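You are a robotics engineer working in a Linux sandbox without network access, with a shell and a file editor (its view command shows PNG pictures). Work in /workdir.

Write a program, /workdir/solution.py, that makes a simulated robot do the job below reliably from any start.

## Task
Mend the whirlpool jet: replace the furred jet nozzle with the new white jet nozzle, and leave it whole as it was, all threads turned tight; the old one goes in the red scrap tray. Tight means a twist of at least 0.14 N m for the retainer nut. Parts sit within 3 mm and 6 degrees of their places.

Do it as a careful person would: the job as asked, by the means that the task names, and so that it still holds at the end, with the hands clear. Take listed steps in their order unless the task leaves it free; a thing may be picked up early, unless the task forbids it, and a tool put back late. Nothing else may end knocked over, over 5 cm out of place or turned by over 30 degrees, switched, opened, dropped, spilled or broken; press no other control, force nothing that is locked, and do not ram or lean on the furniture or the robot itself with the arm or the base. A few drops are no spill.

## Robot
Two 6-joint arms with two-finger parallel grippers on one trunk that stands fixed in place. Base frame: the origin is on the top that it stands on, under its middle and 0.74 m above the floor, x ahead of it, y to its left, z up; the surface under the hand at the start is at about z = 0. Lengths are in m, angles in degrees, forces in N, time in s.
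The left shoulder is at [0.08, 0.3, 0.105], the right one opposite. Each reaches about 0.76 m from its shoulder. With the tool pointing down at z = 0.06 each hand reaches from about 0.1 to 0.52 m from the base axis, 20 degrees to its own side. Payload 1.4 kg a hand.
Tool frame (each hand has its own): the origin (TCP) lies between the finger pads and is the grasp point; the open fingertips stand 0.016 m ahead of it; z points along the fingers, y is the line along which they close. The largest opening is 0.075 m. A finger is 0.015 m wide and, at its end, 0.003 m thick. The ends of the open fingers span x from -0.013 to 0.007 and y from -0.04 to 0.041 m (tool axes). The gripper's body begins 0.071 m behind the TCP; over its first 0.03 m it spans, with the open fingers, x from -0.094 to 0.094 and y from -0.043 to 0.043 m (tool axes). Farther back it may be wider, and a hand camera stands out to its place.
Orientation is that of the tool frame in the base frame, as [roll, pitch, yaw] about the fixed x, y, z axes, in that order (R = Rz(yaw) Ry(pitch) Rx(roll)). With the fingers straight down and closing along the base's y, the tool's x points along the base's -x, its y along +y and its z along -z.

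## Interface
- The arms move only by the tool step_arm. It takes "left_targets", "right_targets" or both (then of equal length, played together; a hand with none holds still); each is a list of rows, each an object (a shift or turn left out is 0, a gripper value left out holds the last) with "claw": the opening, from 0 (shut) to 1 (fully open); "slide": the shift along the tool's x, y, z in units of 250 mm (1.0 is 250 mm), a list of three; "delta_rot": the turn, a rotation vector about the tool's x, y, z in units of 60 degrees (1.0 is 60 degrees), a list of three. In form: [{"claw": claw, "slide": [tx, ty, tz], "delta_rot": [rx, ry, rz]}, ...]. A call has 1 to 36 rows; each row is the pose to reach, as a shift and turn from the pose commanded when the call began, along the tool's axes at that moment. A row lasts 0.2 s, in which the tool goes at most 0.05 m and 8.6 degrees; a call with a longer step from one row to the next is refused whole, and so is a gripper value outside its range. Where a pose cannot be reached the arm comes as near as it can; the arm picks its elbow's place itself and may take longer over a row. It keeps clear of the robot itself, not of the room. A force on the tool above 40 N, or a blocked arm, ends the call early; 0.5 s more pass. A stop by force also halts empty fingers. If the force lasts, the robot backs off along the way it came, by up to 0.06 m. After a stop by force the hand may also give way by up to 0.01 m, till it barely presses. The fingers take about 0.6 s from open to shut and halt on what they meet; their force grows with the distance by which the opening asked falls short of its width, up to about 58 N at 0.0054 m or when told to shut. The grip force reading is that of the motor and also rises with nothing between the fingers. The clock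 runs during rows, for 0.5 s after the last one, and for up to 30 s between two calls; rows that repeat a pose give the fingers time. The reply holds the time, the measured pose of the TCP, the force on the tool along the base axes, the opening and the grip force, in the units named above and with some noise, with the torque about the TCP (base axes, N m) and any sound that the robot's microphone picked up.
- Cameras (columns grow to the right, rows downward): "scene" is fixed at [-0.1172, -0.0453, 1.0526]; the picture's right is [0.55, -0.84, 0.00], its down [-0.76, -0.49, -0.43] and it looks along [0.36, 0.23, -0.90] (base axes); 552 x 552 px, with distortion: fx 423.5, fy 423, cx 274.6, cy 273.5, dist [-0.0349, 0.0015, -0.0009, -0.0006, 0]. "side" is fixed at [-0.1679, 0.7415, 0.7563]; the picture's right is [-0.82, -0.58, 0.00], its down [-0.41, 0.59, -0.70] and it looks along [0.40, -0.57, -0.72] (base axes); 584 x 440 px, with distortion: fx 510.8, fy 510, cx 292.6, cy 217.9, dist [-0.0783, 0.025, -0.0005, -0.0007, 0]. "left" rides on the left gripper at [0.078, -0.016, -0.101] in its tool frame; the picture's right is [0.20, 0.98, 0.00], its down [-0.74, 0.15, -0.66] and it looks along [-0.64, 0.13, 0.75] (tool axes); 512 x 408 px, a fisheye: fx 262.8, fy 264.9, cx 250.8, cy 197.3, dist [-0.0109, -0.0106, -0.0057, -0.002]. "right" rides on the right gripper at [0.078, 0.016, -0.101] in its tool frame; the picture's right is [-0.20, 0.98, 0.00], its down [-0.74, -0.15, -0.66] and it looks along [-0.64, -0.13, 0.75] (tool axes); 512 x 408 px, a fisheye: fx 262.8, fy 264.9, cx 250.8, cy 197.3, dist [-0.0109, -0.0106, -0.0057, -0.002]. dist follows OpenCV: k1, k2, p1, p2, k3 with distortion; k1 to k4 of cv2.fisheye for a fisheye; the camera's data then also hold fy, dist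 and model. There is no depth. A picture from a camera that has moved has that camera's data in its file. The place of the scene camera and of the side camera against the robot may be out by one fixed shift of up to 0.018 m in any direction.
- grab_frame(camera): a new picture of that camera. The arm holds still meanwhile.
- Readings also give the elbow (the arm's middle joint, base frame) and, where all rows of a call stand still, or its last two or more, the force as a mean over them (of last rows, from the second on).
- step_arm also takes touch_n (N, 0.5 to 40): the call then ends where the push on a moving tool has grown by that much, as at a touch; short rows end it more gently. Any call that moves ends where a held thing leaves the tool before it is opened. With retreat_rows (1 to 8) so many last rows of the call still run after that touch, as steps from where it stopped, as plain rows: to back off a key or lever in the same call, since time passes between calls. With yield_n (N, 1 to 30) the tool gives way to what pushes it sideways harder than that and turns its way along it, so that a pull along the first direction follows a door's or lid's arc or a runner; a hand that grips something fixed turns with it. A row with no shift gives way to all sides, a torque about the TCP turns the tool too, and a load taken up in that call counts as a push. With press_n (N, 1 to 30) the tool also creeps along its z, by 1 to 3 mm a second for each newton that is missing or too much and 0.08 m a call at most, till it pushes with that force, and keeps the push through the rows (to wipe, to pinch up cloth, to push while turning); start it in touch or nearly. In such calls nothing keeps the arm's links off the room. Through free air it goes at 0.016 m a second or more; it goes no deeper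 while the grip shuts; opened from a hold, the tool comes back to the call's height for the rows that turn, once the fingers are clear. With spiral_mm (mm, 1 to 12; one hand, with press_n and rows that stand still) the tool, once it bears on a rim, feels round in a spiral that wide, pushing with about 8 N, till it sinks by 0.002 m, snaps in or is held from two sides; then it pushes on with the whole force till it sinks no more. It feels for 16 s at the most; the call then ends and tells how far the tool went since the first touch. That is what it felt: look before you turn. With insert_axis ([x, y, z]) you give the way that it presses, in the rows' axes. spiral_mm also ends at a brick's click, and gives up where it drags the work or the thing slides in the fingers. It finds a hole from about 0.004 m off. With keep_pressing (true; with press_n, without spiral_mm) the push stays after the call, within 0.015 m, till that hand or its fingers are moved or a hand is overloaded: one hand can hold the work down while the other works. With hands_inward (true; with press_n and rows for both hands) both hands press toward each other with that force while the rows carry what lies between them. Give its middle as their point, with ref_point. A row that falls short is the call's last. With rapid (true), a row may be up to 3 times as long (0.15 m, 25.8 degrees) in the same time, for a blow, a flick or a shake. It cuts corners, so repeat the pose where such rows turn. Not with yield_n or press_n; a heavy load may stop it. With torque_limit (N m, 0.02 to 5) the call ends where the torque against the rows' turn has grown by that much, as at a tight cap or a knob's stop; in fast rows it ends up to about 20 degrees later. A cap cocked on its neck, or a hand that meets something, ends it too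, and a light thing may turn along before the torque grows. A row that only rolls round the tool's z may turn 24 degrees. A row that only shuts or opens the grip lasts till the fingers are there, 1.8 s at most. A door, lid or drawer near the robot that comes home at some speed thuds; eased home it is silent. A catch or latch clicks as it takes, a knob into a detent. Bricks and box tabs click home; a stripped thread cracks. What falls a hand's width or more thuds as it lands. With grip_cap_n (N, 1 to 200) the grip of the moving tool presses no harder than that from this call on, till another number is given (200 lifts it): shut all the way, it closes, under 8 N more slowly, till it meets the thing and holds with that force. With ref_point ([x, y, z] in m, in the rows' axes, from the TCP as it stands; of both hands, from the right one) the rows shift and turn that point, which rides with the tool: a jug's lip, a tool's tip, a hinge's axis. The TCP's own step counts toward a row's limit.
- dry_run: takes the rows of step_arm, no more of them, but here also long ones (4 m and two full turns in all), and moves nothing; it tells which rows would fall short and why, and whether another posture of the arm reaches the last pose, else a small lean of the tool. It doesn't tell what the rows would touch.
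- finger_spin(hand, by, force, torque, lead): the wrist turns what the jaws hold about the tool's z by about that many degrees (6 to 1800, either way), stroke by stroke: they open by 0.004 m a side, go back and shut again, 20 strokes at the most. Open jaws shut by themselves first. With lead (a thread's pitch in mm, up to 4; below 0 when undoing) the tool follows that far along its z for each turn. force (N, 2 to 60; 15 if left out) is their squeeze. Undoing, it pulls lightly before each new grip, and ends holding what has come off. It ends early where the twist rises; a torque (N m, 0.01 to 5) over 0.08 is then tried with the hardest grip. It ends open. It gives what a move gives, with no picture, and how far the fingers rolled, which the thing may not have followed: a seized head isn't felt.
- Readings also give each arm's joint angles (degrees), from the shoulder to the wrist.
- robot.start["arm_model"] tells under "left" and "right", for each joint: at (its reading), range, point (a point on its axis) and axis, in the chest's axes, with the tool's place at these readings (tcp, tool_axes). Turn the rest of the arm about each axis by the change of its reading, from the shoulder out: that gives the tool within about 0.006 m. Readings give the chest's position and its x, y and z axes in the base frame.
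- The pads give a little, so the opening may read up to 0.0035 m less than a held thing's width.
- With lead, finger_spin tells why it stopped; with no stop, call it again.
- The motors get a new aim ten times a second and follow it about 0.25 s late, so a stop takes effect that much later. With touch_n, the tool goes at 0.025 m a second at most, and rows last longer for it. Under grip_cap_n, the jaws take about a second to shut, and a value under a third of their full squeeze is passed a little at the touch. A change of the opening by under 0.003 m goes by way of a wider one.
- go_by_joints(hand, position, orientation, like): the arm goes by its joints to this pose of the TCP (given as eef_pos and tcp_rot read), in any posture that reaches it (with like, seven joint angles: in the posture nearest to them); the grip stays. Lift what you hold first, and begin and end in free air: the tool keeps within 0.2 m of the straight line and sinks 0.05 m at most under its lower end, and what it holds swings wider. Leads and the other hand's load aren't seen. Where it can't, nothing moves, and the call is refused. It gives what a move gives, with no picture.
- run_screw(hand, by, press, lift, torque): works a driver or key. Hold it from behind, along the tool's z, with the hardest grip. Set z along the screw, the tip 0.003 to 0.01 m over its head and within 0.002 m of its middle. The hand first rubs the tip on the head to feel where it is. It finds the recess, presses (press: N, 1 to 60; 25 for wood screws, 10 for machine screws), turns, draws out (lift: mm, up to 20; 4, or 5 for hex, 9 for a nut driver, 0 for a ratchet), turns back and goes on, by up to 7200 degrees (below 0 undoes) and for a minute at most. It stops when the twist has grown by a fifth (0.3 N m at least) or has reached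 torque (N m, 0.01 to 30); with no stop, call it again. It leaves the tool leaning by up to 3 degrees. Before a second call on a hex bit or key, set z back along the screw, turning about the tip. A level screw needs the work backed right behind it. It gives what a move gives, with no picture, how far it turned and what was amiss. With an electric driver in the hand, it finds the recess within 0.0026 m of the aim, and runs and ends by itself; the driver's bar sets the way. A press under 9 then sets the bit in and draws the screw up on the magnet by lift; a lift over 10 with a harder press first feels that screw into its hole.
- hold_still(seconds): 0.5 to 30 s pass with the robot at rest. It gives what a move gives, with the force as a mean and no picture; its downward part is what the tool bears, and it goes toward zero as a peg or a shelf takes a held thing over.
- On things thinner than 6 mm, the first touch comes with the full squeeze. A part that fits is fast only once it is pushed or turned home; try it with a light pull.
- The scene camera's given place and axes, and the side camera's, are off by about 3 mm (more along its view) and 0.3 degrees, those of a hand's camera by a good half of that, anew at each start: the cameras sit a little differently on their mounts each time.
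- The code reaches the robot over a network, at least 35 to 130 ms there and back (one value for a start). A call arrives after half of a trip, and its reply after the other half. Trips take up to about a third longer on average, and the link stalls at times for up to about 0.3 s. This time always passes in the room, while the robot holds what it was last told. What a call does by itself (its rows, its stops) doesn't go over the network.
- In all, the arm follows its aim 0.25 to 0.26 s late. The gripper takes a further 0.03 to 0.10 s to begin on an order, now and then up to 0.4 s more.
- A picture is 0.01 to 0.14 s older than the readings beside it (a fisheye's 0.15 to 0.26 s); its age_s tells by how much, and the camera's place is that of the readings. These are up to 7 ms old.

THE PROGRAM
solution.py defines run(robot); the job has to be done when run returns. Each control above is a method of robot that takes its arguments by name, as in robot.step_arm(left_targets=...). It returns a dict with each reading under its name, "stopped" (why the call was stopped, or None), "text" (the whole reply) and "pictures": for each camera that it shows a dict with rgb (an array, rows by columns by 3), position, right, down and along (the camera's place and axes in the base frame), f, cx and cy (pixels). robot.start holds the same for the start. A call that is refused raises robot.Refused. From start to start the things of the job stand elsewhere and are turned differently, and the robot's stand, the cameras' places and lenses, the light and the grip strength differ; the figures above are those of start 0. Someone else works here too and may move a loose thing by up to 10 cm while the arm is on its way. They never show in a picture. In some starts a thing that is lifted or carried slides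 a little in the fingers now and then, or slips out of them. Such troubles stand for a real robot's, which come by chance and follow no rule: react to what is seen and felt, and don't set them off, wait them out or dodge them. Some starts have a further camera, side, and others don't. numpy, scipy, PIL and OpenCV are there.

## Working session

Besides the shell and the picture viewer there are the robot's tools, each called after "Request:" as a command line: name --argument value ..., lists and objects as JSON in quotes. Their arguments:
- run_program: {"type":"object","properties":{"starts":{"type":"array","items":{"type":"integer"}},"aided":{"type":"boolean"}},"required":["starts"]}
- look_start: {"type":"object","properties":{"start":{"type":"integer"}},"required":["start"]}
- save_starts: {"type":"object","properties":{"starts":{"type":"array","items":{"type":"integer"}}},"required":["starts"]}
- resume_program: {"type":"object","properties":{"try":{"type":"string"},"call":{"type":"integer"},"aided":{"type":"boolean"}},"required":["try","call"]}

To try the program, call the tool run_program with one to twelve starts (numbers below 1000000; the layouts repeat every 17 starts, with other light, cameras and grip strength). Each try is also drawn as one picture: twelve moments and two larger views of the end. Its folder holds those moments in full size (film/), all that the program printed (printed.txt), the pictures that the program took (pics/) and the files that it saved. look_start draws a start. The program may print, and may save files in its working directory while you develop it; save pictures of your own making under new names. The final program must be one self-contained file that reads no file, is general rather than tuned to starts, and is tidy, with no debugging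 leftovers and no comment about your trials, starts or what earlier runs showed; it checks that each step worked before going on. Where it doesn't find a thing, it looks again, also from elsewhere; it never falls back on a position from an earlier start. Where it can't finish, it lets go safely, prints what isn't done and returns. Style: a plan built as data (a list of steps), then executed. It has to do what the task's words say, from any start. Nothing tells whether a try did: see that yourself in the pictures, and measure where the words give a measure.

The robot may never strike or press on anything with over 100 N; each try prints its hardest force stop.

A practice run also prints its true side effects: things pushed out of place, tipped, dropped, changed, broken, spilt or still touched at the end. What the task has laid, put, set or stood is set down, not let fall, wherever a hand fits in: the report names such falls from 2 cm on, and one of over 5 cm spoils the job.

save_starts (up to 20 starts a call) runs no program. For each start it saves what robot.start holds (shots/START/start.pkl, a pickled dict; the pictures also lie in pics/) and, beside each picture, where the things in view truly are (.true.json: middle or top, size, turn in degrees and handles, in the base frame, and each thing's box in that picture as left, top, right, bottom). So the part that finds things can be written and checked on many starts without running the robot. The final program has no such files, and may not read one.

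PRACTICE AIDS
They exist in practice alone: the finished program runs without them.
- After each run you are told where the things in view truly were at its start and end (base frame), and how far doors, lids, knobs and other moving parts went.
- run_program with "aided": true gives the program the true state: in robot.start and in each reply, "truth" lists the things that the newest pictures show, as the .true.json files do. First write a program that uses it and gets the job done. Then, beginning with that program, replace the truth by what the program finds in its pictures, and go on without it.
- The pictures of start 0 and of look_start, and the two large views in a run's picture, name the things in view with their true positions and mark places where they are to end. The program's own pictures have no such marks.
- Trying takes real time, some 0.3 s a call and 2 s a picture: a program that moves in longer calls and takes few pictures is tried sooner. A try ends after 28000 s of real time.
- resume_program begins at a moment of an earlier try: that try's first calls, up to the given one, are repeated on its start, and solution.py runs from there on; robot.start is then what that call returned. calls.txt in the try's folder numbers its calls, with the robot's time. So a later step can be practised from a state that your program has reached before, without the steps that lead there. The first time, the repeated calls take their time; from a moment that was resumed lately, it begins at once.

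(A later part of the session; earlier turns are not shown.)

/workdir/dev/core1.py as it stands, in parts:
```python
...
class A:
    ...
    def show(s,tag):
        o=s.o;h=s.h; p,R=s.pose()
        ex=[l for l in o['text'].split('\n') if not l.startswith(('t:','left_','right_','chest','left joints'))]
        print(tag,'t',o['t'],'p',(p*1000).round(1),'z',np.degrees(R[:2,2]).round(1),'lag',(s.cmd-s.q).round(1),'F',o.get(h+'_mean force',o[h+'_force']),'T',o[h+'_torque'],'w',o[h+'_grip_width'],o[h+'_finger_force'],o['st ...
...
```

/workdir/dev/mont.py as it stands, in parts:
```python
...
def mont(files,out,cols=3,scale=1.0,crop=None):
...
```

```bash
cd /workdir; cat dev/cam.py; cat dev/mont.py; for f in e5 e6 e7 e8 e9; do echo "#### $f"; cat dev/$f.py; done; ls runs
```

```text
import numpy as np, cv2, pickle, json
from scipy.spatial.transform import Rotation as Rot
np.set_printoptions(precision=4,suppress=True,linewidth=160)
def proj(c,P,pos=None,R=None):
    pos=c['position'] if pos is None else pos
    R=np.array([c['right'],c['down'],c['along']]).T if R is None else R
    X=(np.atleast_2d(P)-pos)@R; k=c['dist']
    if c['model']=='fisheye':
        r=np.hypot(X[:,0],X[:,1])+1e-12; th=np.arctan2(r,X[:,2]); t2=th*th
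        s=th*(1+t2*(k[0]+t2*(k[1]+t2*(k[2]+t2*k[3]))))/r; x,y=X[:,0]*s,X[:,1]*s
    else:
        a,b=X[:,0]/X[:,2],X[:,1]/X[:,2]; r2=a*a+b*b; g=1+r2*(k[0]+r2*(k[1]+r2*k[4]))
        x=a*g+2*k[2]*a*b+k[3]*(r2+2*a*a); y=b*g+k[2]*(r2+2*b*b)+2*k[3]*a*b
    return np.c_[c['f']*x+c['cx'],c['fy']*y+c['cy']]
def circ(c,r,z,n=60):
    a=np.linspace(0,2*np.pi,n); return np.c_[c[0]+r*np.cos(a),c[1]+r*np.sin(a),np.full(n,z)]
def draw(im,uv,S,col=(0,255,0),off=(0,0)):
    for u in (uv-off+0.5)*S-0.5:
        if np.all(np.abs(u)<1e4): cv2.circle(im,(int(u[0]*16),int(u[1]*16)),14,col,-1,cv2.LINE_AA,4)
def pics(log,cam='left'):
    out=[];last=None
    for tag,o in log:
        if 'left_eef_pos' in o: last=o
        if cam in o.get('pictures',{}): out.append((o['pictures'][cam],last,tag))
    return out
import sys,cv2,glob,numpy as np
def mont(files,out,cols=3,scale=1.0,crop=None):
    ims=[]
    for f in files:
        m=cv2.imread(f) if isinstance(f,str) else f
        if crop: m=m[crop[1]:crop[3],crop[0]:crop[2]]
        m=cv2.resize(m,None,fx=scale,fy=scale,interpolation=cv2.INTER_CUBIC if scale>1 else cv2.INTER_AREA)
        if isinstance(f,str): cv2.putText(m,f.split('/')[-1][:-4],(5,18),0,0.6,(0,255,255),2)
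        ims.append(m)
    h=max(m.shape[0] for m in ims); w=max(m.shape[1] for m in ims)
    ims=[cv2.copyMakeBorder(m,0,h-m.shape[0],0,w-m.shape[1],0) for m in ims]
    while len(ims)%cols: ims.append(np.zeros_like(ims[0]))
    cv2.imwrite(out,np.vstack([np.hstack(ims[i:i+cols]) for i in range(0,len(ims),cols)]))
if __name__=='__main__':
    cols=int(sys.argv[1]); scale=float(sys.argv[2]); a=sys.argv[3:]; crop=None
    if ',' in a[0]: crop=[int(x) for x in a[0].split(',')]; a=a[1:]
    mont(a,'/workdir/v/a.png',cols,scale,crop)
#### e5
def run(robot):
    a=A(robot)
    J=np.array([t for t in robot.start['truth'] if t['name']=='chrome trim ring'][0]['centre']); J[2]=0
    yaw=np.degrees(np.arctan2(J[1]-0.3,J[0]-0.06)); R=down(yaw); Z=np.array([0,0,1.])
    a.go(a.pose()[0]+[-0.05,0,0.02],a.pose()[1])
    a.go(J+0.15*Z,R); a.look(J)
    a.go(J+0.125*Z,R); a.settle(J+0.125*Z,R); a.look(J)
    a.go(J+0.081*Z,R,v=0.01); a.settle(J+0.081*Z,R)
    a.grip(0.0,grip_cap_n=30)
    a.go(J+0.14*Z,R,v=0.005)
    P=np.array([0.16,0.1,0]); RP=down(-60)
    a.go(P+0.14*Z,RP); a.go(P+0.04*Z,RP); a.look(); a.tr()
    for z in [0.032,0.029,0.026,0.023,0.020]:
        a.go(P+z*Z,RP,v=0.002,free=False,hold=3); a.look(); a.tr()
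    a.grip(1.0); a.look(); a.tr(); a.go(P+0.07*Z,RP,v=0.01); a.look(); a.tr(); a.go(P+0.14*Z,RP);a.look()
    a.go(J+0.14*Z,R); a.look(J); a.go(J+0.11*Z,R); a.settle(J+0.11*Z,R); a.look(J)
    a.go(J+0.08*Z,R,v=0.01); a.settle(J+0.08*Z,R); a.look(J); a.tr()
    a.grip(0.0,grip_cap_n=30); a.look(J); a.tr()
    z=0.080
    for k in range(8):
        a.grip(0.85,n=3); a.go(J+z*Z,down(yaw-75) if k==0 else down(yaw),tag='')
        if k: a.go(J+z*Z,down(yaw-75),tag='')
        a.settle(J+z*Z,down(yaw-75),tol=0.001); a.look(J); a.tr()
        a.grip(0.0,grip_cap_n=30,n=6)
        for y in [-25,25,75]:
            z+=0.002*50/360; a.go(J+z*Z,down(yaw+y),free=False)
        a.look(J); a.tr()
        a.go(J+(z+0.004)*Z,down(yaw+75),free=False,hold=2); a.look(J); a.tr()
        if a.truth['retainer nut']['centre'][2]>z-0.0035: break
        a.go(J+z*Z,down(yaw+75),free=False)
#### e6
def run(robot):
    a=A(robot)
    J=np.array([t for t in robot.start['truth'] if t['name']=='chrome trim ring'][0]['centre']); J[2]=0
    yaw=np.degrees(np.arctan2(J[1]-0.3,J[0]-0.06)); R=down(yaw); Z=np.array([0,0,1.])
    a.go(a.pose()[0]+[-0.05,0,0.02],a.pose()[1])
    a.go(J+0.15*Z,R); a.look(J)
    a.go(J+0.125*Z,R); a.settle(J+0.125*Z,R); a.look(J)
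    a.go(J+0.081*Z,R,v=0.01); a.settle(J+0.081*Z,R)
    a.grip(0.0,grip_cap_n=30)
    a.go(J+0.14*Z,R,v=0.005)
    P=np.array([0.16,0.1,0]); RP=down(-60)
    a.go(P+0.14*Z,RP); a.go(P+0.04*Z,RP); a.look(); a.tr()
    for z in [0.032,0.029,0.026,0.023,0.020]:
        a.go(P+z*Z,RP,v=0.002,free=False,hold=3); a.look(); a.tr()
    a.grip(1.0); a.look(); a.tr(); a.go(P+0.07*Z,RP,v=0.01); a.look(); a.tr(); a.go(P+0.14*Z,RP);a.look()
    a.go(J+0.14*Z,R); a.look(J); a.go(J+0.11*Z,R); a.settle(J+0.11*Z,R); a.look(J)
    a.go(J+0.08*Z,R,v=0.01); a.settle(J+0.08*Z,R); a.look(J); a.tr()
    a.grip(0.0,grip_cap_n=30); a.look(J); a.tr()
    z=0.080
    for k in range(8):
        a.grip(0.85,n=3); a.go(J+z*Z,down(yaw-75) if k==0 else down(yaw),tag='')
        if k: a.go(J+z*Z,down(yaw-75),tag='')
        a.settle(J+z*Z,down(yaw-75),tol=0.001); a.look(J); a.tr()
        a.grip(0.0,grip_cap_n=30,n=6)
        for y in [-25,25,75]:
            z+=0.002*50/360; a.go(J+z*Z,down(yaw+y),free=False)
        a.look(J); a.tr()
        a.go(J+(z+0.004)*Z,down(yaw+75),free=False,hold=2); a.look(J); a.tr()
        if a.truth['retainer nut']['centre'][2]>z-0.0035: break
        a.go(J+z*Z,down(yaw+75),free=False)
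    print('=====')
    a.go(J+0.125*Z,down(yaw+75),v=0.008); a.go(J+0.13*Z,R); a.look(J); a.tr()
    N=np.array([0.2,0.01,0]); RN=down(-64)
    a.go(N+0.13*Z,RN); a.go(N+0.03*Z,RN); a.look(); a.tr()
    a.go(N+0.012*Z,RN,v=0.003,free=False); a.look(); a.tr()
    a.grip(1.0); a.go(N+0.06*Z,RN,v=0.015); a.look(); a.tr(); a.go(N+0.14*Z,RN)
    a.claw=0.55; a.go(J+0.14*Z,R); a.look(J); a.go(J+0.105*Z,R,v=0.015); a.settle(J+0.105*Z,R,n=3); a.look(J); a.tr()
    a.grip(0.0,grip_cap_n=20,n=5); a.look(J); a.tr()
    a.go(J+0.14*Z,R,v=0.006); a.look(J); a.tr()
    T=np.array(a.truth['jet scrap']['top']); T[2]=0; RT=down(0)
    a.go(T+0.14*Z,RT); a.go(T+0.06*Z,RT); a.look(); a.tr()
    a.go(T+0.041*Z,RT,v=0.004,free=False); a.look(); a.tr()
    a.grip(0.45); a.go(T+0.14*Z,RT,v=0.02); a.look(); a.tr()
    a.go(J+0.14*Z,R); a.look(J);  a.go(J+0.11*Z,R); a.look(J); a.tr()
    W=np.array([0.293,0.019,0]); RW=down(-50)
    a.claw=0.6; a.go(W+0.12*Z,RW); a.go(W+0.07*Z,RW); a.look(); a.go(W+0.04*Z,RW,v=0.01); a.settle(W+0.04*Z,RW,n=3); a.look(); a.tr()
    a.grip(0.0,grip_cap_n=20,n=5); a.look(); a.tr()
    a.go(W+0.135*Z,RW,v=0.02); a.go(J+0.135*Z,R); a.look(J); a.tr()
#### e7
def run(robot):
    a=A(robot)
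    J=np.array([t for t in robot.start['truth'] if t['name']=='chrome trim ring'][0]['centre']); J[2]=0
    yaw=np.degrees(np.arctan2(J[1]-0.3,J[0]-0.06)); R=down(yaw); Z=np.array([0,0,1.])
    a.go(a.pose()[0]+[-0.05,0,0.02],a.pose()[1])
    a.go(J+0.15*Z,R); a.look(J)
    a.go(J+0.125*Z,R); a.settle(J+0.125*Z,R); a.look(J)
    a.go(J+0.081*Z,R,v=0.01); a.settle(J+0.081*Z,R)
    a.grip(0.0,grip_cap_n=30)
    a.go(J+0.14*Z,R,v=0.005)
    P=np.array([0.16,0.1,0]); RP=down(-60)
    a.go(P+0.14*Z,RP); a.go(P+0.04*Z,RP); a.look(); a.tr()
    for z in [0.032,0.029,0.026,0.023,0.020]:
        a.go(P+z*Z,RP,v=0.002,free=False,hold=3); a.look(); a.tr()
    a.grip(1.0); a.look(); a.tr(); a.go(P+0.07*Z,RP,v=0.01); a.look(); a.tr(); a.go(P+0.14*Z,RP);a.look()
    a.go(J+0.14*Z,R); a.look(J); a.go(J+0.11*Z,R); a.settle(J+0.11*Z,R); a.look(J)
    a.go(J+0.08*Z,R,v=0.01); a.settle(J+0.08*Z,R); a.look(J); a.tr()
    a.grip(0.0,grip_cap_n=30); a.look(J); a.tr()
    z=0.080
    for k in range(8):
        a.grip(0.85,n=3); a.go(J+z*Z,down(yaw-75) if k==0 else down(yaw),tag='')
        if k: a.go(J+z*Z,down(yaw-75),tag='')
        a.settle(J+z*Z,down(yaw-75),tol=0.001); a.look(J); a.tr()
        a.grip(0.0,grip_cap_n=30,n=6)
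        for y in [-25,25,75]:
            z+=0.002*50/360; a.go(J+z*Z,down(yaw+y),free=False)
        a.look(J); a.tr()
        a.go(J+(z+0.004)*Z,down(yaw+75),free=False,hold=2); a.look(J); a.tr()
        if a.truth['retainer nut']['centre'][2]>z-0.0035: break
        a.go(J+z*Z,down(yaw+75),free=False)
    print('=====')
    a.go(J+0.125*Z,down(yaw+75),v=0.008); a.go(J+0.13*Z,R); a.look(J); a.tr()
    N=np.array([0.2,0.01,0]); RN=down(-64)
    a.go(N+0.13*Z,RN); a.go(N+0.03*Z,RN); a.look(); a.tr()
    a.go(N+0.012*Z,RN,v=0.003,free=False); a.look(); a.tr()
    a.grip(1.0); a.go(N+0.06*Z,RN,v=0.015); a.look(); a.tr(); a.go(N+0.14*Z,RN)
    a.claw=0.55; a.go(J+0.14*Z,R); a.look(J); a.go(J+0.105*Z,R,v=0.015); a.settle(J+0.105*Z,R,n=3); a.look(J); a.tr()
    a.grip(0.0,grip_cap_n=20,n=5); a.look(J); a.tr()
    a.go(J+0.14*Z,R,v=0.006); a.look(J); a.tr()
    T=np.array(a.truth['jet scrap']['top']); T[2]=0; RT=down(0)
    a.go(T+0.14*Z,RT); a.go(T+0.06*Z,RT); a.look(); a.tr()
    a.go(T+0.041*Z,RT,v=0.004,free=False); a.look(); a.tr()
    a.grip(0.45); a.go(T+0.14*Z,RT,v=0.02); a.look(); a.tr()
    a.go(J+0.14*Z,R); a.look(J);  a.go(J+0.11*Z,R); a.look(J); a.tr()
    W=np.array([0.293,0.019,0]); RW=down(-50)
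    a.claw=0.6; a.go(W+0.12*Z,RW); a.go(W+0.07*Z,RW); a.look(); a.go(W+0.04*Z,RW,v=0.01); a.settle(W+0.04*Z,RW,n=3); a.look(); a.tr()
    a.grip(0.0,grip_cap_n=20,n=5); a.look(); a.tr()
    a.go(W+0.135*Z,RW,v=0.02); a.go(J+0.135*Z,R); a.look(J); a.tr()
    def servo(name,z,R,n=2):
        for i in range(n):
            e=J+z*Z-np.array(a.truth[name]['centre']); t=a.pose()[0]+e
            a.go(t,R,tag=''); a.settle(t,R,n=3,tol=0.0008); a.look(J); a.tr()
    Wn='white jet nozzle'; Nn='retainer nut'; Rn='chrome trim ring'
    servo(Wn,0.097,R)
    t=a.pose()[0]
    for dz in [0.008,0.012,0.016]:
        a.go(t-dz*Z,R,v=0.003,free=False,hold=2); a.look(); a.tr()
    a.grip(0.5); a.go(J+0.14*Z,R,v=0.015); a.look(J); a.tr()
    N=np.array(a.truth[Nn]['centre']); N[2]=0
    a.claw=1; a.go(N+0.13*Z,RN); a.go(N+0.021*Z,RN,v=0.02); a.settle(N+0.021*Z,RN,n=3)
    a.grip(0.0,grip_cap_n=30,n=6); a.look(); a.tr(); a.go(N+0.135*Z,RN); R1=down(yaw+60); a.go(J+0.135*Z,R1); a.look(J); a.tr()
    servo(Nn,0.115,R1); servo(Nn,0.092,R1,1)
    t=a.pose()[0]
    for dz in [0.006,0.010,0.014]:
        a.go(t-dz*Z,R1,v=0.003,free=False,hold=2); a.look(); a.tr()
    def roll(deg,step,dz=0,tag='roll',**kw):
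        n=int(np.ceil(abs(deg)/step)); rows=[dict(claw=a.claw,slide=[0,0,dz*(i+1)/n/0.25],delta_rot=[0,0,deg*(i+1)/n/60]) for i in range(n)]
        p,Rc=a.ch.fk(a.cmd); a.take(robot.step_arm(left_targets=rows,**kw),tag)
        a.cmd=a.ch.ik(p+Rc[:,2]*dz,Rc@rot([0,0,deg]),a.q) if not a.o['stopped'] else a.q.copy()
        a.show(tag+' q6 %.1f'%a.q[5]); return a.o['stopped']
    for k in range(9):
        st=roll(135,15,0.0008,torque_limit=0.12); a.look(); a.tr()
        if st and k>2: break
        a.grip(0.85,n=2); z=a.truth[Nn]['centre'][2]+0.009
        a.go(J+z*Z,R1,w=8); a.grip(0.0,n=4)
    for k in range(8): roll(1.5,1.5)
    a.look(); a.tr()
#### e8
def run(robot):
    a=A(robot)
    J=np.array([t for t in robot.start['truth'] if t['name']=='chrome trim ring'][0]['centre']); J[2]=0
    yaw=np.degrees(np.arctan2(J[1]-0.3,J[0]-0.06)); R=down(yaw); Z=np.array([0,0,1.])
    a.go(a.pose()[0]+[-0.05,0,0.02],a.pose()[1])
    a.go(J+0.15*Z,R); a.look(J)
    a.go(J+0.125*Z,R); a.settle(J+0.125*Z,R); a.look(J)
    a.go(J+0.081*Z,R,v=0.01); a.settle(J+0.081*Z,R)
    a.grip(0.0,grip_cap_n=30)
    a.go(J+0.14*Z,R,v=0.005)
    P=np.array([0.16,0.1,0]); RP=down(-60)
    a.go(P+0.14*Z,RP); a.go(P+0.04*Z,RP); a.look(); a.tr()
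    for z in [0.032,0.029,0.026,0.023,0.020]:
        a.go(P+z*Z,RP,v=0.002,free=False,hold=3); a.look(); a.tr()
    a.grip(1.0); a.look(); a.tr(); a.go(P+0.07*Z,RP,v=0.01); a.look(); a.tr(); a.go(P+0.14*Z,RP);a.look()
    a.go(J+0.14*Z,R); a.look(J); a.go(J+0.11*Z,R); a.settle(J+0.11*Z,R); a.look(J)
    a.go(J+0.08*Z,R,v=0.01); a.settle(J+0.08*Z,R); a.look(J); a.tr()
    a.grip(0.0,grip_cap_n=30); a.look(J); a.tr()
    z=0.080
    for k in range(8):
        a.grip(0.85,n=3); a.go(J+z*Z,down(yaw-75) if k==0 else down(yaw),tag='')
        if k: a.go(J+z*Z,down(yaw-75),tag='')
        a.settle(J+z*Z,down(yaw-75),tol=0.001); a.look(J); a.tr()
        a.grip(0.0,grip_cap_n=30,n=6)
        for y in [-25,25,75]:
            z+=0.002*50/360; a.go(J+z*Z,down(yaw+y),free=False)
        a.look(J); a.tr()
        a.go(J+(z+0.004)*Z,down(yaw+75),free=False,hold=2); a.look(J); a.tr()
        if a.truth['retainer nut']['centre'][2]>z-0.0035: break
        a.go(J+z*Z,down(yaw+75),free=False)
    print('=====')
    a.go(J+0.125*Z,down(yaw+75),v=0.008); a.go(J+0.13*Z,R); a.look(J); a.tr()
    N=np.array([0.2,0.01,0]); RN=down(-64)
    a.go(N+0.13*Z,RN); a.go(N+0.03*Z,RN); a.look(); a.tr()
    a.go(N+0.012*Z,RN,v=0.003,free=False); a.look(); a.tr()
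    a.grip(1.0); a.go(N+0.06*Z,RN,v=0.015); a.look(); a.tr(); a.go(N+0.14*Z,RN)
    a.claw=0.55; a.go(J+0.14*Z,R); a.look(J); a.go(J+0.105*Z,R,v=0.015); a.settle(J+0.105*Z,R,n=3); a.look(J); a.tr()
    a.grip(0.0,grip_cap_n=20,n=5); a.look(J); a.tr()
    a.go(J+0.14*Z,R,v=0.006); a.look(J); a.tr()
    T=np.array(a.truth['jet scrap']['top']); T[2]=0; RT=down(0)
    a.go(T+0.14*Z,RT); a.go(T+0.06*Z,RT); a.look(); a.tr()
    a.go(T+0.041*Z,RT,v=0.004,free=False); a.look(); a.tr()
    a.grip(0.45); a.go(T+0.14*Z,RT,v=0.02); a.look(); a.tr()
    a.go(J+0.14*Z,R); a.look(J);  a.go(J+0.11*Z,R); a.look(J); a.tr()
    W=np.array([0.293,0.019,0]); RW=down(-50)
    a.claw=0.6; a.go(W+0.12*Z,RW); a.go(W+0.07*Z,RW); a.look(); a.go(W+0.04*Z,RW,v=0.01); a.settle(W+0.04*Z,RW,n=3); a.look(); a.tr()
    a.grip(0.0,grip_cap_n=20,n=5); a.look(); a.tr()
    a.go(W+0.135*Z,RW,v=0.02); a.go(J+0.135*Z,R); a.look(J); a.tr()
    def servo(name,z,R,n=2):
        for i in range(n):
            e=J+z*Z-np.array(a.truth[name]['centre']); t=a.pose()[0]+e
            a.go(t,R,tag=''); a.settle(t,R,n=3,tol=0.0008); a.look(J); a.tr()
    Wn='white jet nozzle'; Nn='retainer nut'; Rn='chrome trim ring'
    servo(Wn,0.097,R)
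    t=a.pose()[0]
    for dz in [0.008,0.012,0.016]:
        a.go(t-dz*Z,R,v=0.003,free=False,hold=2); a.look(); a.tr()
    a.grip(0.5); a.go(J+0.14*Z,R,v=0.015); a.look(J); a.tr()
    N=np.array(a.truth[Nn]['centre']); N[2]=0
    a.claw=1; a.go(N+0.13*Z,RN); a.go(N+0.021*Z,RN,v=0.02); a.settle(N+0.021*Z,RN,n=3)
    a.grip(0.0,grip_cap_n=30,n=6); a.look(); a.tr(); a.go(N+0.135*Z,RN); R1=down(yaw+60); a.go(J+0.135*Z,R1); a.look(J); a.tr()
    servo(Nn,0.115,R1); servo(Nn,0.092,R1,1)
    t=a.pose()[0]
    for dz in [0.006,0.010,0.014]:
        a.go(t-dz*Z,R1,v=0.003,free=False,hold=2); a.look(); a.tr()
    def roll(deg,step,dz=0,tag='roll',**kw):
        n=int(np.ceil(abs(deg)/step)); rows=[dict(claw=a.claw,slide=[0,0,dz*(i+1)/n/0.25],delta_rot=[0,0,deg*(i+1)/n/60]) for i in range(n)]
        p,Rc=a.ch.fk(a.cmd); a.take(robot.step_arm(left_targets=rows,**kw),tag)
        a.cmd=a.ch.ik(p+Rc[:,2]*dz,Rc@rot([0,0,deg]),a.q) if not a.o['stopped'] else a.q.copy()
        a.show(tag+' q6 %.1f'%a.q[5]); return a.o['stopped']
    for k in range(9):
        st=roll(135,15,0.0008,torque_limit=0.12); a.look(); a.tr()
        if st and k>2: break
        a.grip(0.85,n=2); z=a.truth[Nn]['centre'][2]+0.009
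        roll(-135 if not st else -(135-5),22,tag='back'); a.go(J+z*Z,R1,tag=''); a.grip(0.0,n=3,tag='')
    for k in range(8): roll(1.5,1.5)
    a.look(); a.tr()
    a.grip(1.0); a.go(J+0.135*Z,R,v=0.015); a.look(J); a.tr()
    P=np.array(a.truth[Rn]['centre']); P[2]=0
    a.go(P+0.13*Z,RP); a.go(P+0.06*Z,RP); a.go(P+0.025*Z,RP,v=0.02); a.settle(P+0.025*Z,RP,n=3)
    a.grip(0.0,grip_cap_n=30,n=4); a.look(); a.tr(); a.go(P+0.14*Z,RP); a.go(J+0.14*Z,R); a.look(J); a.tr()
    servo(Rn,0.112,R)
    t=a.pose()[0]
    for dz in [0.015,0.03,0.036,0.04,0.044,0.048]:
        a.go(t-dz*Z,R,v=0.003,free=False,hold=2); a.look(); a.tr()
    a.grip(1.0); a.go(J+0.14*Z,R,v=0.015); a.look(J); a.tr()
#### e9
def run(robot):
    a=A(robot)
    J=np.array([t for t in robot.start['truth'] if t['name']=='chrome trim ring'][0]['centre']); J[2]=0
    yaw=np.degrees(np.arctan2(J[1]-0.3,J[0]-0.06)); R=down(yaw); Z=np.array([0,0,1.])
    a.go(a.pose()[0]+[-0.05,0,0.02],a.pose()[1])
    a.go(J+0.15*Z,R); a.look(J)
    a.go(J+0.125*Z,R); a.settle(J+0.125*Z,R); a.look(J)
    a.go(J+0.081*Z,R,v=0.01); a.settle(J+0.081*Z,R)
    a.grip(0.0,grip_cap_n=30)
    a.go(J+0.14*Z,R,v=0.005)
    P=np.array([0.16,0.1,0]); RP=down(-60)
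    a.go(P+0.14*Z,RP); a.go(P+0.04*Z,RP); a.look(); a.tr()
    for z in [0.032,0.029,0.026,0.023,0.020]:
        a.go(P+z*Z,RP,v=0.002,free=False,hold=3); a.look(); a.tr()
    a.grip(1.0); a.look(); a.tr(); a.go(P+0.07*Z,RP,v=0.01); a.look(); a.tr(); a.go(P+0.14*Z,RP);a.look()
    a.go(J+0.14*Z,R); a.look(J); a.go(J+0.11*Z,R); a.settle(J+0.11*Z,R); a.look(J)
    a.go(J+0.08*Z,R,v=0.01); a.settle(J+0.08*Z,R); a.look(J); a.tr()
    a.grip(0.0,grip_cap_n=30); a.look(J); a.tr()
    z=0.080
    for k in range(8):
        a.grip(0.85,n=3); a.go(J+z*Z,down(yaw-75) if k==0 else down(yaw),tag='')
        if k: a.go(J+z*Z,down(yaw-75),tag='')
        a.settle(J+z*Z,down(yaw-75),tol=0.001); a.look(J); a.tr()
        a.grip(0.0,grip_cap_n=30,n=6)
        for y in [-25,25,75]:
            z+=0.002*50/360; a.go(J+z*Z,down(yaw+y),free=False)
        a.look(J); a.tr()
        a.go(J+(z+0.004)*Z,down(yaw+75),free=False,hold=2); a.look(J); a.tr()
        if a.truth['retainer nut']['centre'][2]>z-0.0035: break
        a.go(J+z*Z,down(yaw+75),free=False)
    print('=====')
    a.go(J+0.125*Z,down(yaw+75),v=0.008); a.go(J+0.13*Z,R); a.look(J); a.tr()
    N=np.array([0.2,0.01,0]); RN=down(-64)
    a.go(N+0.13*Z,RN); a.go(N+0.03*Z,RN); a.look(); a.tr()
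    a.go(N+0.012*Z,RN,v=0.003,free=False); a.look(); a.tr()
    a.grip(1.0); a.go(N+0.06*Z,RN,v=0.015); a.look(); a.tr(); a.go(N+0.14*Z,RN)
    a.claw=0.55; a.go(J+0.14*Z,R); a.look(J); a.go(J+0.105*Z,R,v=0.015); a.settle(J+0.105*Z,R,n=3); a.look(J); a.tr()
    a.grip(0.0,grip_cap_n=20,n=5); a.look(J); a.tr()
    a.go(J+0.14*Z,R,v=0.006); a.look(J); a.tr()
    T=np.array(a.truth['jet scrap']['top']); T[2]=0; RT=down(0)
    a.go(T+0.14*Z,RT); a.go(T+0.06*Z,RT); a.look(); a.tr()
    a.go(T+0.041*Z,RT,v=0.004,free=False); a.look(); a.tr()
    a.grip(0.45); a.go(T+0.14*Z,RT,v=0.02); a.look(); a.tr()
    a.go(J+0.14*Z,R); a.look(J);  a.go(J+0.11*Z,R); a.look(J); a.tr()
    W=np.array([0.293,0.019,0]); RW=down(-50)
    a.claw=0.6; a.go(W+0.12*Z,RW); a.go(W+0.07*Z,RW); a.look(); a.go(W+0.04*Z,RW,v=0.01); a.settle(W+0.04*Z,RW,n=3); a.look(); a.tr()
    a.grip(0.0,grip_cap_n=20,n=5); a.look(); a.tr()
    a.go(W+0.135*Z,RW,v=0.02); a.go(J+0.135*Z,R); a.look(J); a.tr()
    def servo(name,z,R,n=2):
        for i in range(n):
            e=J+z*Z-np.array(a.truth[name]['centre']); t=a.pose()[0]+e
            a.go(t,R,tag=''); a.settle(t,R,n=3,tol=0.0008); a.look(J); a.tr()
    Wn='white jet nozzle'; Nn='retainer nut'; Rn='chrome trim ring'
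    servo(Wn,0.097,R)
    t=a.pose()[0]
    for dz in [0.008,0.012,0.016]:
        a.go(t-dz*Z,R,v=0.003,free=False,hold=2); a.look(); a.tr()
    a.grip(0.5); a.go(J+0.14*Z,R,v=0.015); a.look(J); a.tr()
    N=np.array(a.truth[Nn]['centre']); N[2]=0
    a.claw=1; a.go(N+0.13*Z,RN); a.go(N+0.021*Z,RN,v=0.02); a.settle(N+0.021*Z,RN,n=3)
    a.grip(0.0,grip_cap_n=30,n=6); a.look(); a.tr(); a.go(N+0.135*Z,RN); R1=down(yaw+60); a.go(J+0.135*Z,R1); a.look(J); a.tr()
    servo(Nn,0.115,R1); servo(Nn,0.092,R1,1)
    t=a.pose()[0]
    for dz in [0.006,0.010,0.014]:
        a.go(t-dz*Z,R1,v=0.003,free=False,hold=2); a.look(); a.tr()
    def roll(deg,step,dz=0,tag='roll',**kw):
        n=int(np.ceil(abs(deg)/step)); rows=[dict(claw=a.claw,slide=[0,0,dz*(i+1)/n/0.25],delta_rot=[0,0,deg*(i+1)/n/60]) for i in range(n)]
        p,Rc=a.ch.fk(a.cmd); a.take(robot.step_arm(left_targets=rows,**kw),tag)
        a.cmd=a.ch.ik(p+Rc[:,2]*dz,Rc@rot([0,0,deg]),a.q) if not a.o['stopped'] else a.q.copy()
        a.show(tag+' q6 %.1f'%a.q[5]); return a.o['stopped']
    for k in range(9):
        st=roll(135,15,0.0008,torque_limit=0.12); a.look(); a.tr()
        if st and k>2: break
        a.grip(0.85,n=2); z=a.truth[Nn]['centre'][2]+0.009
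        roll(-135 if not st else -(135-5),22,tag='back'); a.go(J+z*Z,R1,tag=''); a.grip(0.0,n=3,tag='')
    for k in range(8): roll(1.5,1.5)
    a.look(); a.tr()
    for k in range(14):
        roll(4,2)
        if k%3==2: a.look(); a.tr()
        if 'heard' in a.o['text'] or abs(a.o['left_torque'][2])>1.2: break
    a.grip(1.0); a.cmd=a.q.copy(); a.go(J+0.135*Z,R,v=0.015,w=5,rapid=True); a.look(J); a.tr()
    P=np.array(a.truth[Rn]['centre']); P[2]=0
    a.go(P+0.13*Z,RP); a.go(P+0.06*Z,RP); a.go(P+0.025*Z,RP,v=0.02); a.settle(P+0.025*Z,RP,n=3)
    a.grip(0.0,grip_cap_n=30,n=4); a.look(); a.tr(); a.go(P+0.14*Z,RP); a.go(J+0.14*Z,R); a.look(J); a.tr()
    servo(Rn,0.112,R)
    t=a.pose()[0]
    for dz in [0.015,0.03,0.036,0.04,0.044,0.048]:
        a.go(t-dz*Z,R,v=0.003,free=False,hold=2); a.look(); a.tr()
    a.grip(1.0); a.go(J+0.14*Z,R,v=0.015); a.look(J); a.tr()
002_start3
003_start3
004_start3
005_start3
006_start3
007_start3
008_start3
009_start3
010_start3
011_start8
011_start9
```

```bash
cd /workdir; python3 dev/mont.py 3 1.0 shots/{0,1,2,5,7,16}/pics/000_scene.png; ls shots/0/pics; ls runs/009_start3 runs/009_start3/pics | head -40
```

```text
000_left.json
000_left.png
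000_left.true.json
000_right.json
000_right.png
000_right.true.json
000_scene.json
000_scene.png
000_scene.true.json
000_side.json
000_side.png
000_side.true.json
runs/009_start3:
calls.pkl
calls.txt
film
film.png
log.txt
pics
printed.txt
solution.py

runs/009_start3/pics:
335_left.json
335_left.png
341_left.json
341_left.png
348_left.json
348_left.png
354_left.json
354_left.png
361_left.json
361_left.png
367_left.json
367_left.png
374_left.json
374_left.png
380_left.json
380_left.png
389_left.json
389_left.png
```

View /workdir/v/a.png

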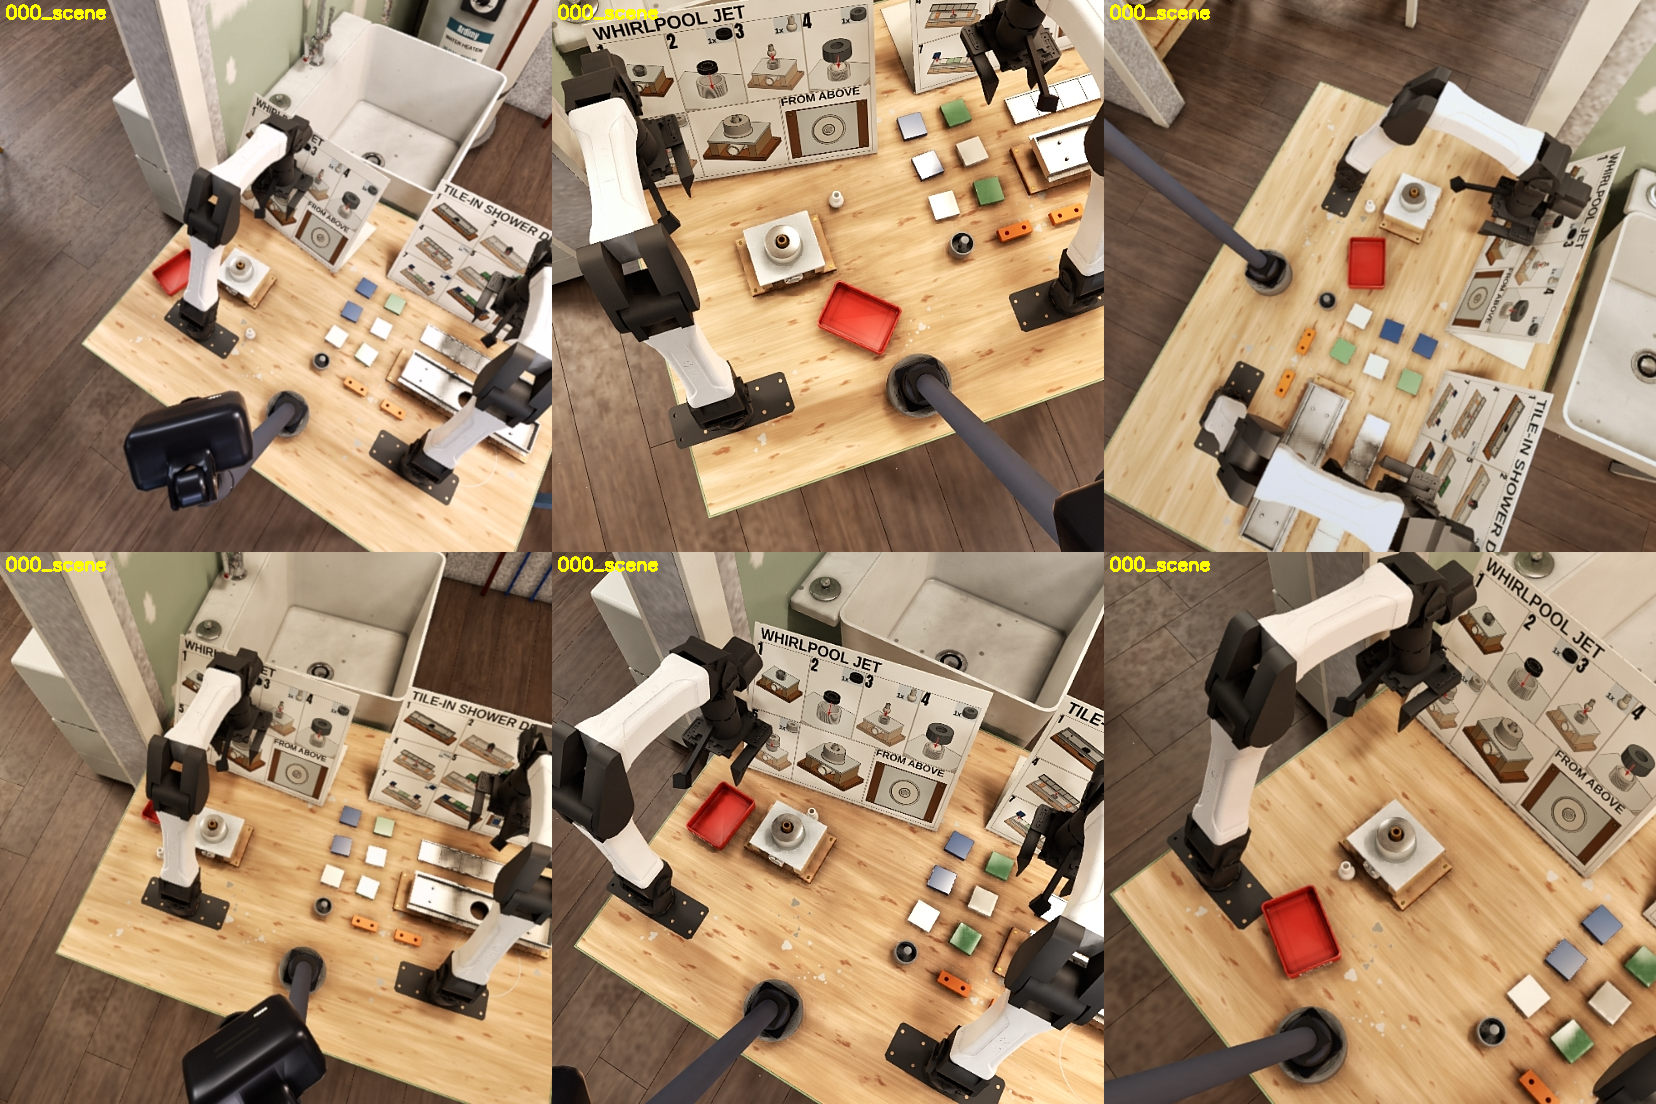

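```bash
cd /workdir; ls runs/006_start3/pics/*.png runs/007_start3/pics/*.png runs/008_start3/pics/*.png runs/010_start3/pics/*.png runs/005_start3/pics/*.png| sed 's/runs\///; s/_start3\/pics//; s/_left.png//' | tr '\n' ' '; cat > dev/ls_pics.py <<'E'
import pickle,sys,numpy as np
sys.path.insert(0,'/workdir/dev')
calls=pickle.load(open('/workdir/runs/%s/calls.pkl'%sys.argv[1],'rb'))
last=None
for i,(n,kw,o) in enumerate(calls):
    if 'left_eef_pos' in o: last=o
    if n=='grab_frame':
        print(i,np.round(last['left_eef_pos'],3),round(last['left_tcp_rot'][2]),last['left_grip_width'],end=' | ')
E
python3 dev/ls_pics.py 010_start3
```

```text
005/000 005/000_right.png 005/000_scene.png 005/000_side.png 005/003 005/011 005/026 005/029 005/031 005/033 005/036 005/038 005/040 005/043 005/045 005/047 005/056 005/065 005/068 005/071 006/069 006/077 006/084 006/086 006/099 006/106 006/108 006/118 006/124 006/126 006/138 006/144 006/146 006/159 006/165 006/167 006/176 006/182 006/184 006/194 006/200 006/202 006/212 006/218 006/220 007/222 007/225 007/229 007/231 007/234 007/237 007/243 007/245 007/247 007/250 007/252 007/256 007/258 007/260 007/263 007/268 007/270 007/274 008/275 008/281 008/286 008/288 008/290 008/292 008/295 008/303 008/306 008/309 008/313 008/319 008/321 008/323 008/325 008/327 010/391 010/395 010/399 010/403 010/407 010/413 010/421 010/424 010/429 010/434 010/436 010/438 010/440 010/442 010/444 010/446 010/449 3 [0.279 0.137 0.149] 143 0.0753 | 10 [0.279 0.135 0.124] 144 0.0753 | 22 [0.159 0.108 0.038] 121 0.0557 | 24 [0.156 0.098 0.032] 120 0.0557 | 26 [0.158 0.098 0.029] 121 0.0557 | 28 [0.157 0.098 0.027] 120 0.0557 | 30 [0.157 0.099 0.024] 121 0.0557 | 32 [0.156 0.098 0.024] 120 0.0557 | 34 [0.156 0.097 0.019] 120 0.0746 | 36 [0.158 0.099 0.07 ] 120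 0.0746 | 38 [0.154 0.099 0.139] 120 0.0746 | 40 [0.282 0.136 0.137] 144 0.0746 | 48 [0.279 0.138 0.109] 144 0.0746 | 56 [0.278 0.137 0.078] 144 0.0746 | 58 [0.278 0.137 0.079] 144 0.0478 | 65 [0.277 0.136 0.077] 69 0.0636 | 70 [0.282 0.139 0.081] -140 0.0472 | 72 [0.281 0.14  0.081] -139 0.0472 | 82 [0.28  0.138 0.077] 70 0.0642 | 87 [0.278 0.137 0.081] -141 0.0476 | 89 [0.278 0.137 0.081] -140 0.0475 | 97 [0.279 0.14  0.078] 70 0.0632 | 102 [0.278 0.136 0.082] -142 0.047 | 104 [0.278 0.137 0.083] -141 0.047 | 114 [0.28  0.139 0.079] 70 0.0641 | 119 [0.279 0.137 0.083] -141 0.0469 | 121 [0.278 0.137 0.083] -140 0.0469 | 132 [0.279 0.14  0.079] 70 0.0639 | 137 [0.279 0.137 0.083] -141 0.0467 | 139 [0.278 0.137 0.083] -140 0.0467 | 147 [0.28  0.139 0.081] 70 0.0641 | 152 [0.279 0.136 0.085] -142 0.0467 | 154 [0.279 0.138 0.085] -141 0.0467 | 163 [0.28  0.139 0.081] 70 0.064 | 168 [0.279 0.137 0.087] -141 0.0468 | 170 [0.278 0.137 0.087] -140 0.0468 | 179 [0.28  0.139 0.083] 69 0.0638 | 184 [0.278 0.136 0.088] -142 0.0469 | 186 [0.281 0.137 0.094] -140 0.0469 | 189 [0.281 0.139 0.128] 145 0.0471 | 192 [0.198 0.012 0.028] 116 0.0471 | 194 [0.199 0.012 0.018] 116 0.0471 | 197 [0.2   0.014 0.055] 116 0.0751 | 200 [0.282 0.136 0.138] 143 0.0408 | 205 [0.279 0.138 0.102] 144 0.0408 | 207 [0.28  0.138 0.102] 144 0.014 | 209 [0.28  0.137 0.136] 144 0.014 | 212 [0.265 0.293 0.057] 179 0.014 | 214 [0.263 0.29  0.043] -179 0.014 | 217 [0.264 0.291 0.14 ] -179 0.0338 | 219 [0.28  0.135 0.136] 144 0.0338 | 221 [0.277 0.14  0.107] 144 0.0338 | 224 [0.288 0.017 0.072] 130 0.0447 | 229 [0.287 0.016 0.041] 130 0.0447 | 231 [0.288 0.014 0.04 ] 130 0.0138 | 234 [0.275 0.13  0.128] 144 0.0137 | 239 [0.283 0.135 0.119] 144 0.014 | 244 [0.281 0.135 0.118] 144 0.014 | 246 [0.282 0.136 0.111] 144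 0.014 | 248 [0.282 0.134 0.106] 144 0.014 | 250 [0.283 0.135 0.104] 144 0.014 | 253 [0.277 0.138 0.137] 144 0.0376 | 260 [0.198 0.008 0.019] 117 0.0469 | 263 [0.277 0.135 0.132] -156 0.0469 | 266 [0.281 0.14  0.128] -155 0.0469 | 270 [0.281 0.138 0.128] -156 0.0469 | 275 [0.277 0.14  0.104] -156 0.0469 | 277 [0.276 0.139 0.099] -156 0.0469 | 279 [0.276 0.139 0.099] -156 0.0469 | 281 [0.276 0.14  0.099] -156 0.0469 | 283 [0.277 0.138 0.09 ] 75 0.0469 | 289 [0.278 0.138 0.089] 77 0.0484 | 295 [0.278 0.139 0.089] 74 0.0471 | 301 [0.278 0.139 0.086] 75 0.048 | 307 [0.278 0.138 0.087] 75 0.0479 | 313 [0.277 0.137 0.085] 76 0.0472 | 319 [0.278 0.138 0.084] 76 0.0483 | 325 [0.278 0.137 0.086] 78 0.0478 | 331 [0.277 0.138 0.083] 74 0.0471 | 340 [0.277 0.137 0.083] 67 0.0471 | 344 [0.277 0.138 0.083] 59 0.0472 | 348 [0.273 0.134 0.083] 45 0.0479 | 352 [0.269 0.133 0.083] 33 0.0469 | 356 [0.263 0.134 0.083] 21 0.0422 | 361 [0.292 0.138 0.138] 144 0.0747 | 369 [0.165 0.087 0.021] 121 0.0515 | 372 [0.281 0.14  0.139] 146 0.0497 | 377 [0.291 0.13  0.114] 144 0.0497 | 381 [0.292 0.128 0.114] 144 0.0497 | 383 [0.292 0.128 0.104] 144 0.0497 | 385 [0.291 0.128 0.103] 144 0.0497 | 387 [0.291 0.128 0.102] 144 0.0497 | 389 [0.291 0.128 0.102] 144 0.0497 | 391 [0.29  0.128 0.102] 144 0.0497 | 393 [0.29  0.129 0.101] 144 0.0497 | 396 [0.278 0.136 0.137] 144 0.0747 | 
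```

```bash
cd /workdir; cat > dev/show.py <<'E'
import pickle,sys,numpy as np,cv2,glob
sys.path.insert(0,'/workdir/dev')
from mont import mont
# show.py run cols scale [crop] idx...
calls=pickle.load(open(glob.glob('/workdir/runs/%s*/calls.pkl'%sys.argv[1])[0],'rb'))
a=sys.argv[4:]; crop=None
if ',' in a[0]: crop=[int(x) for x in a[0].split(',')]; a=a[1:]
ims=[]; S=float(sys.argv[3])
for i in a:
    c=list(calls[int(i)][2]['pictures'].values())[0]; m=c['rgb'][...,::-1]
    if crop: m=m[crop[1]:crop[3],crop[0]:crop[2]]
    m=cv2.resize(m,None,fx=S,fy=S,interpolation=cv2.INTER_CUBIC if S>1 else cv2.INTER_AREA); cv2.putText(m,i,(5,18),0,0.6,(0,255,255),2); ims.append(m)
mont(ims,'/workdir/v/a.png',int(sys.argv[2]),1.0)
E
python3 dev/show.py 010 3 1.0 3 22 38 48 189 197 219 224 234
```

```text
(no output)
```

View /workdir/v/a.png

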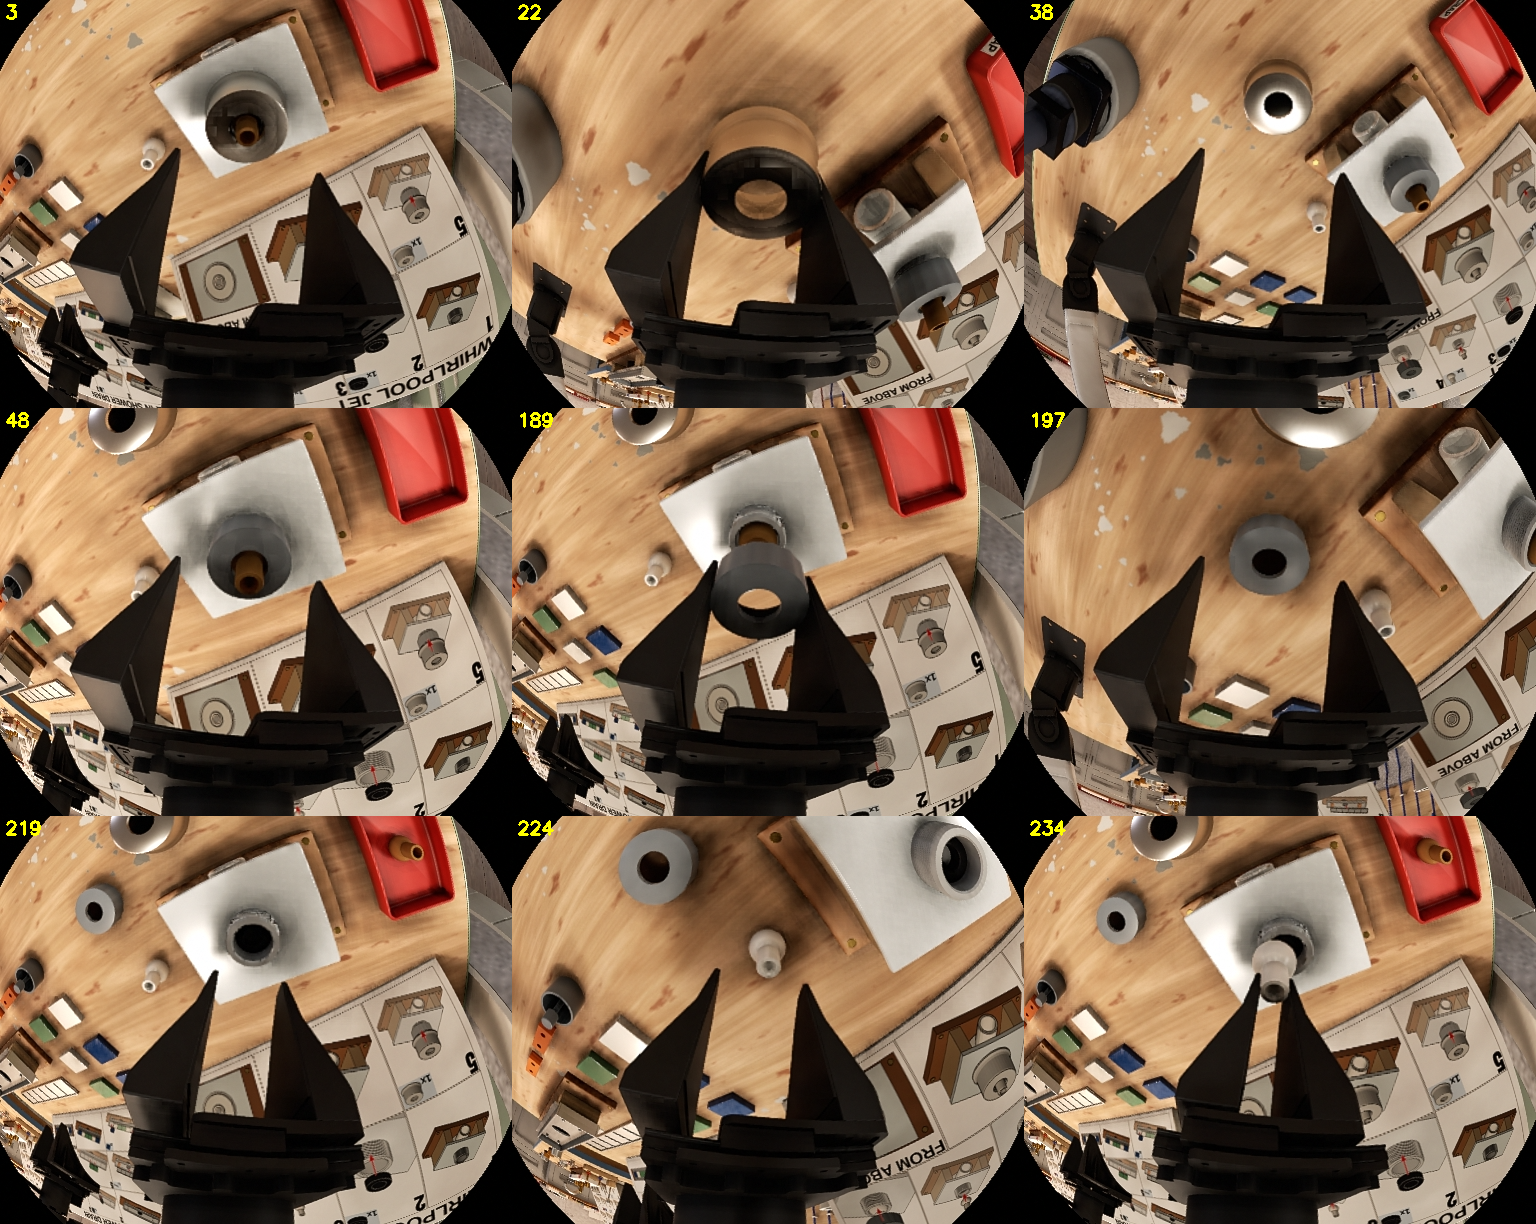

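```bash
cd /workdir; python3 dev/show.py 010 4 2.4 170,60,340,250 10 22 36 38 48 189 197 263 221 224 229 234 209 372 377 396
```

```text
(no output)
```

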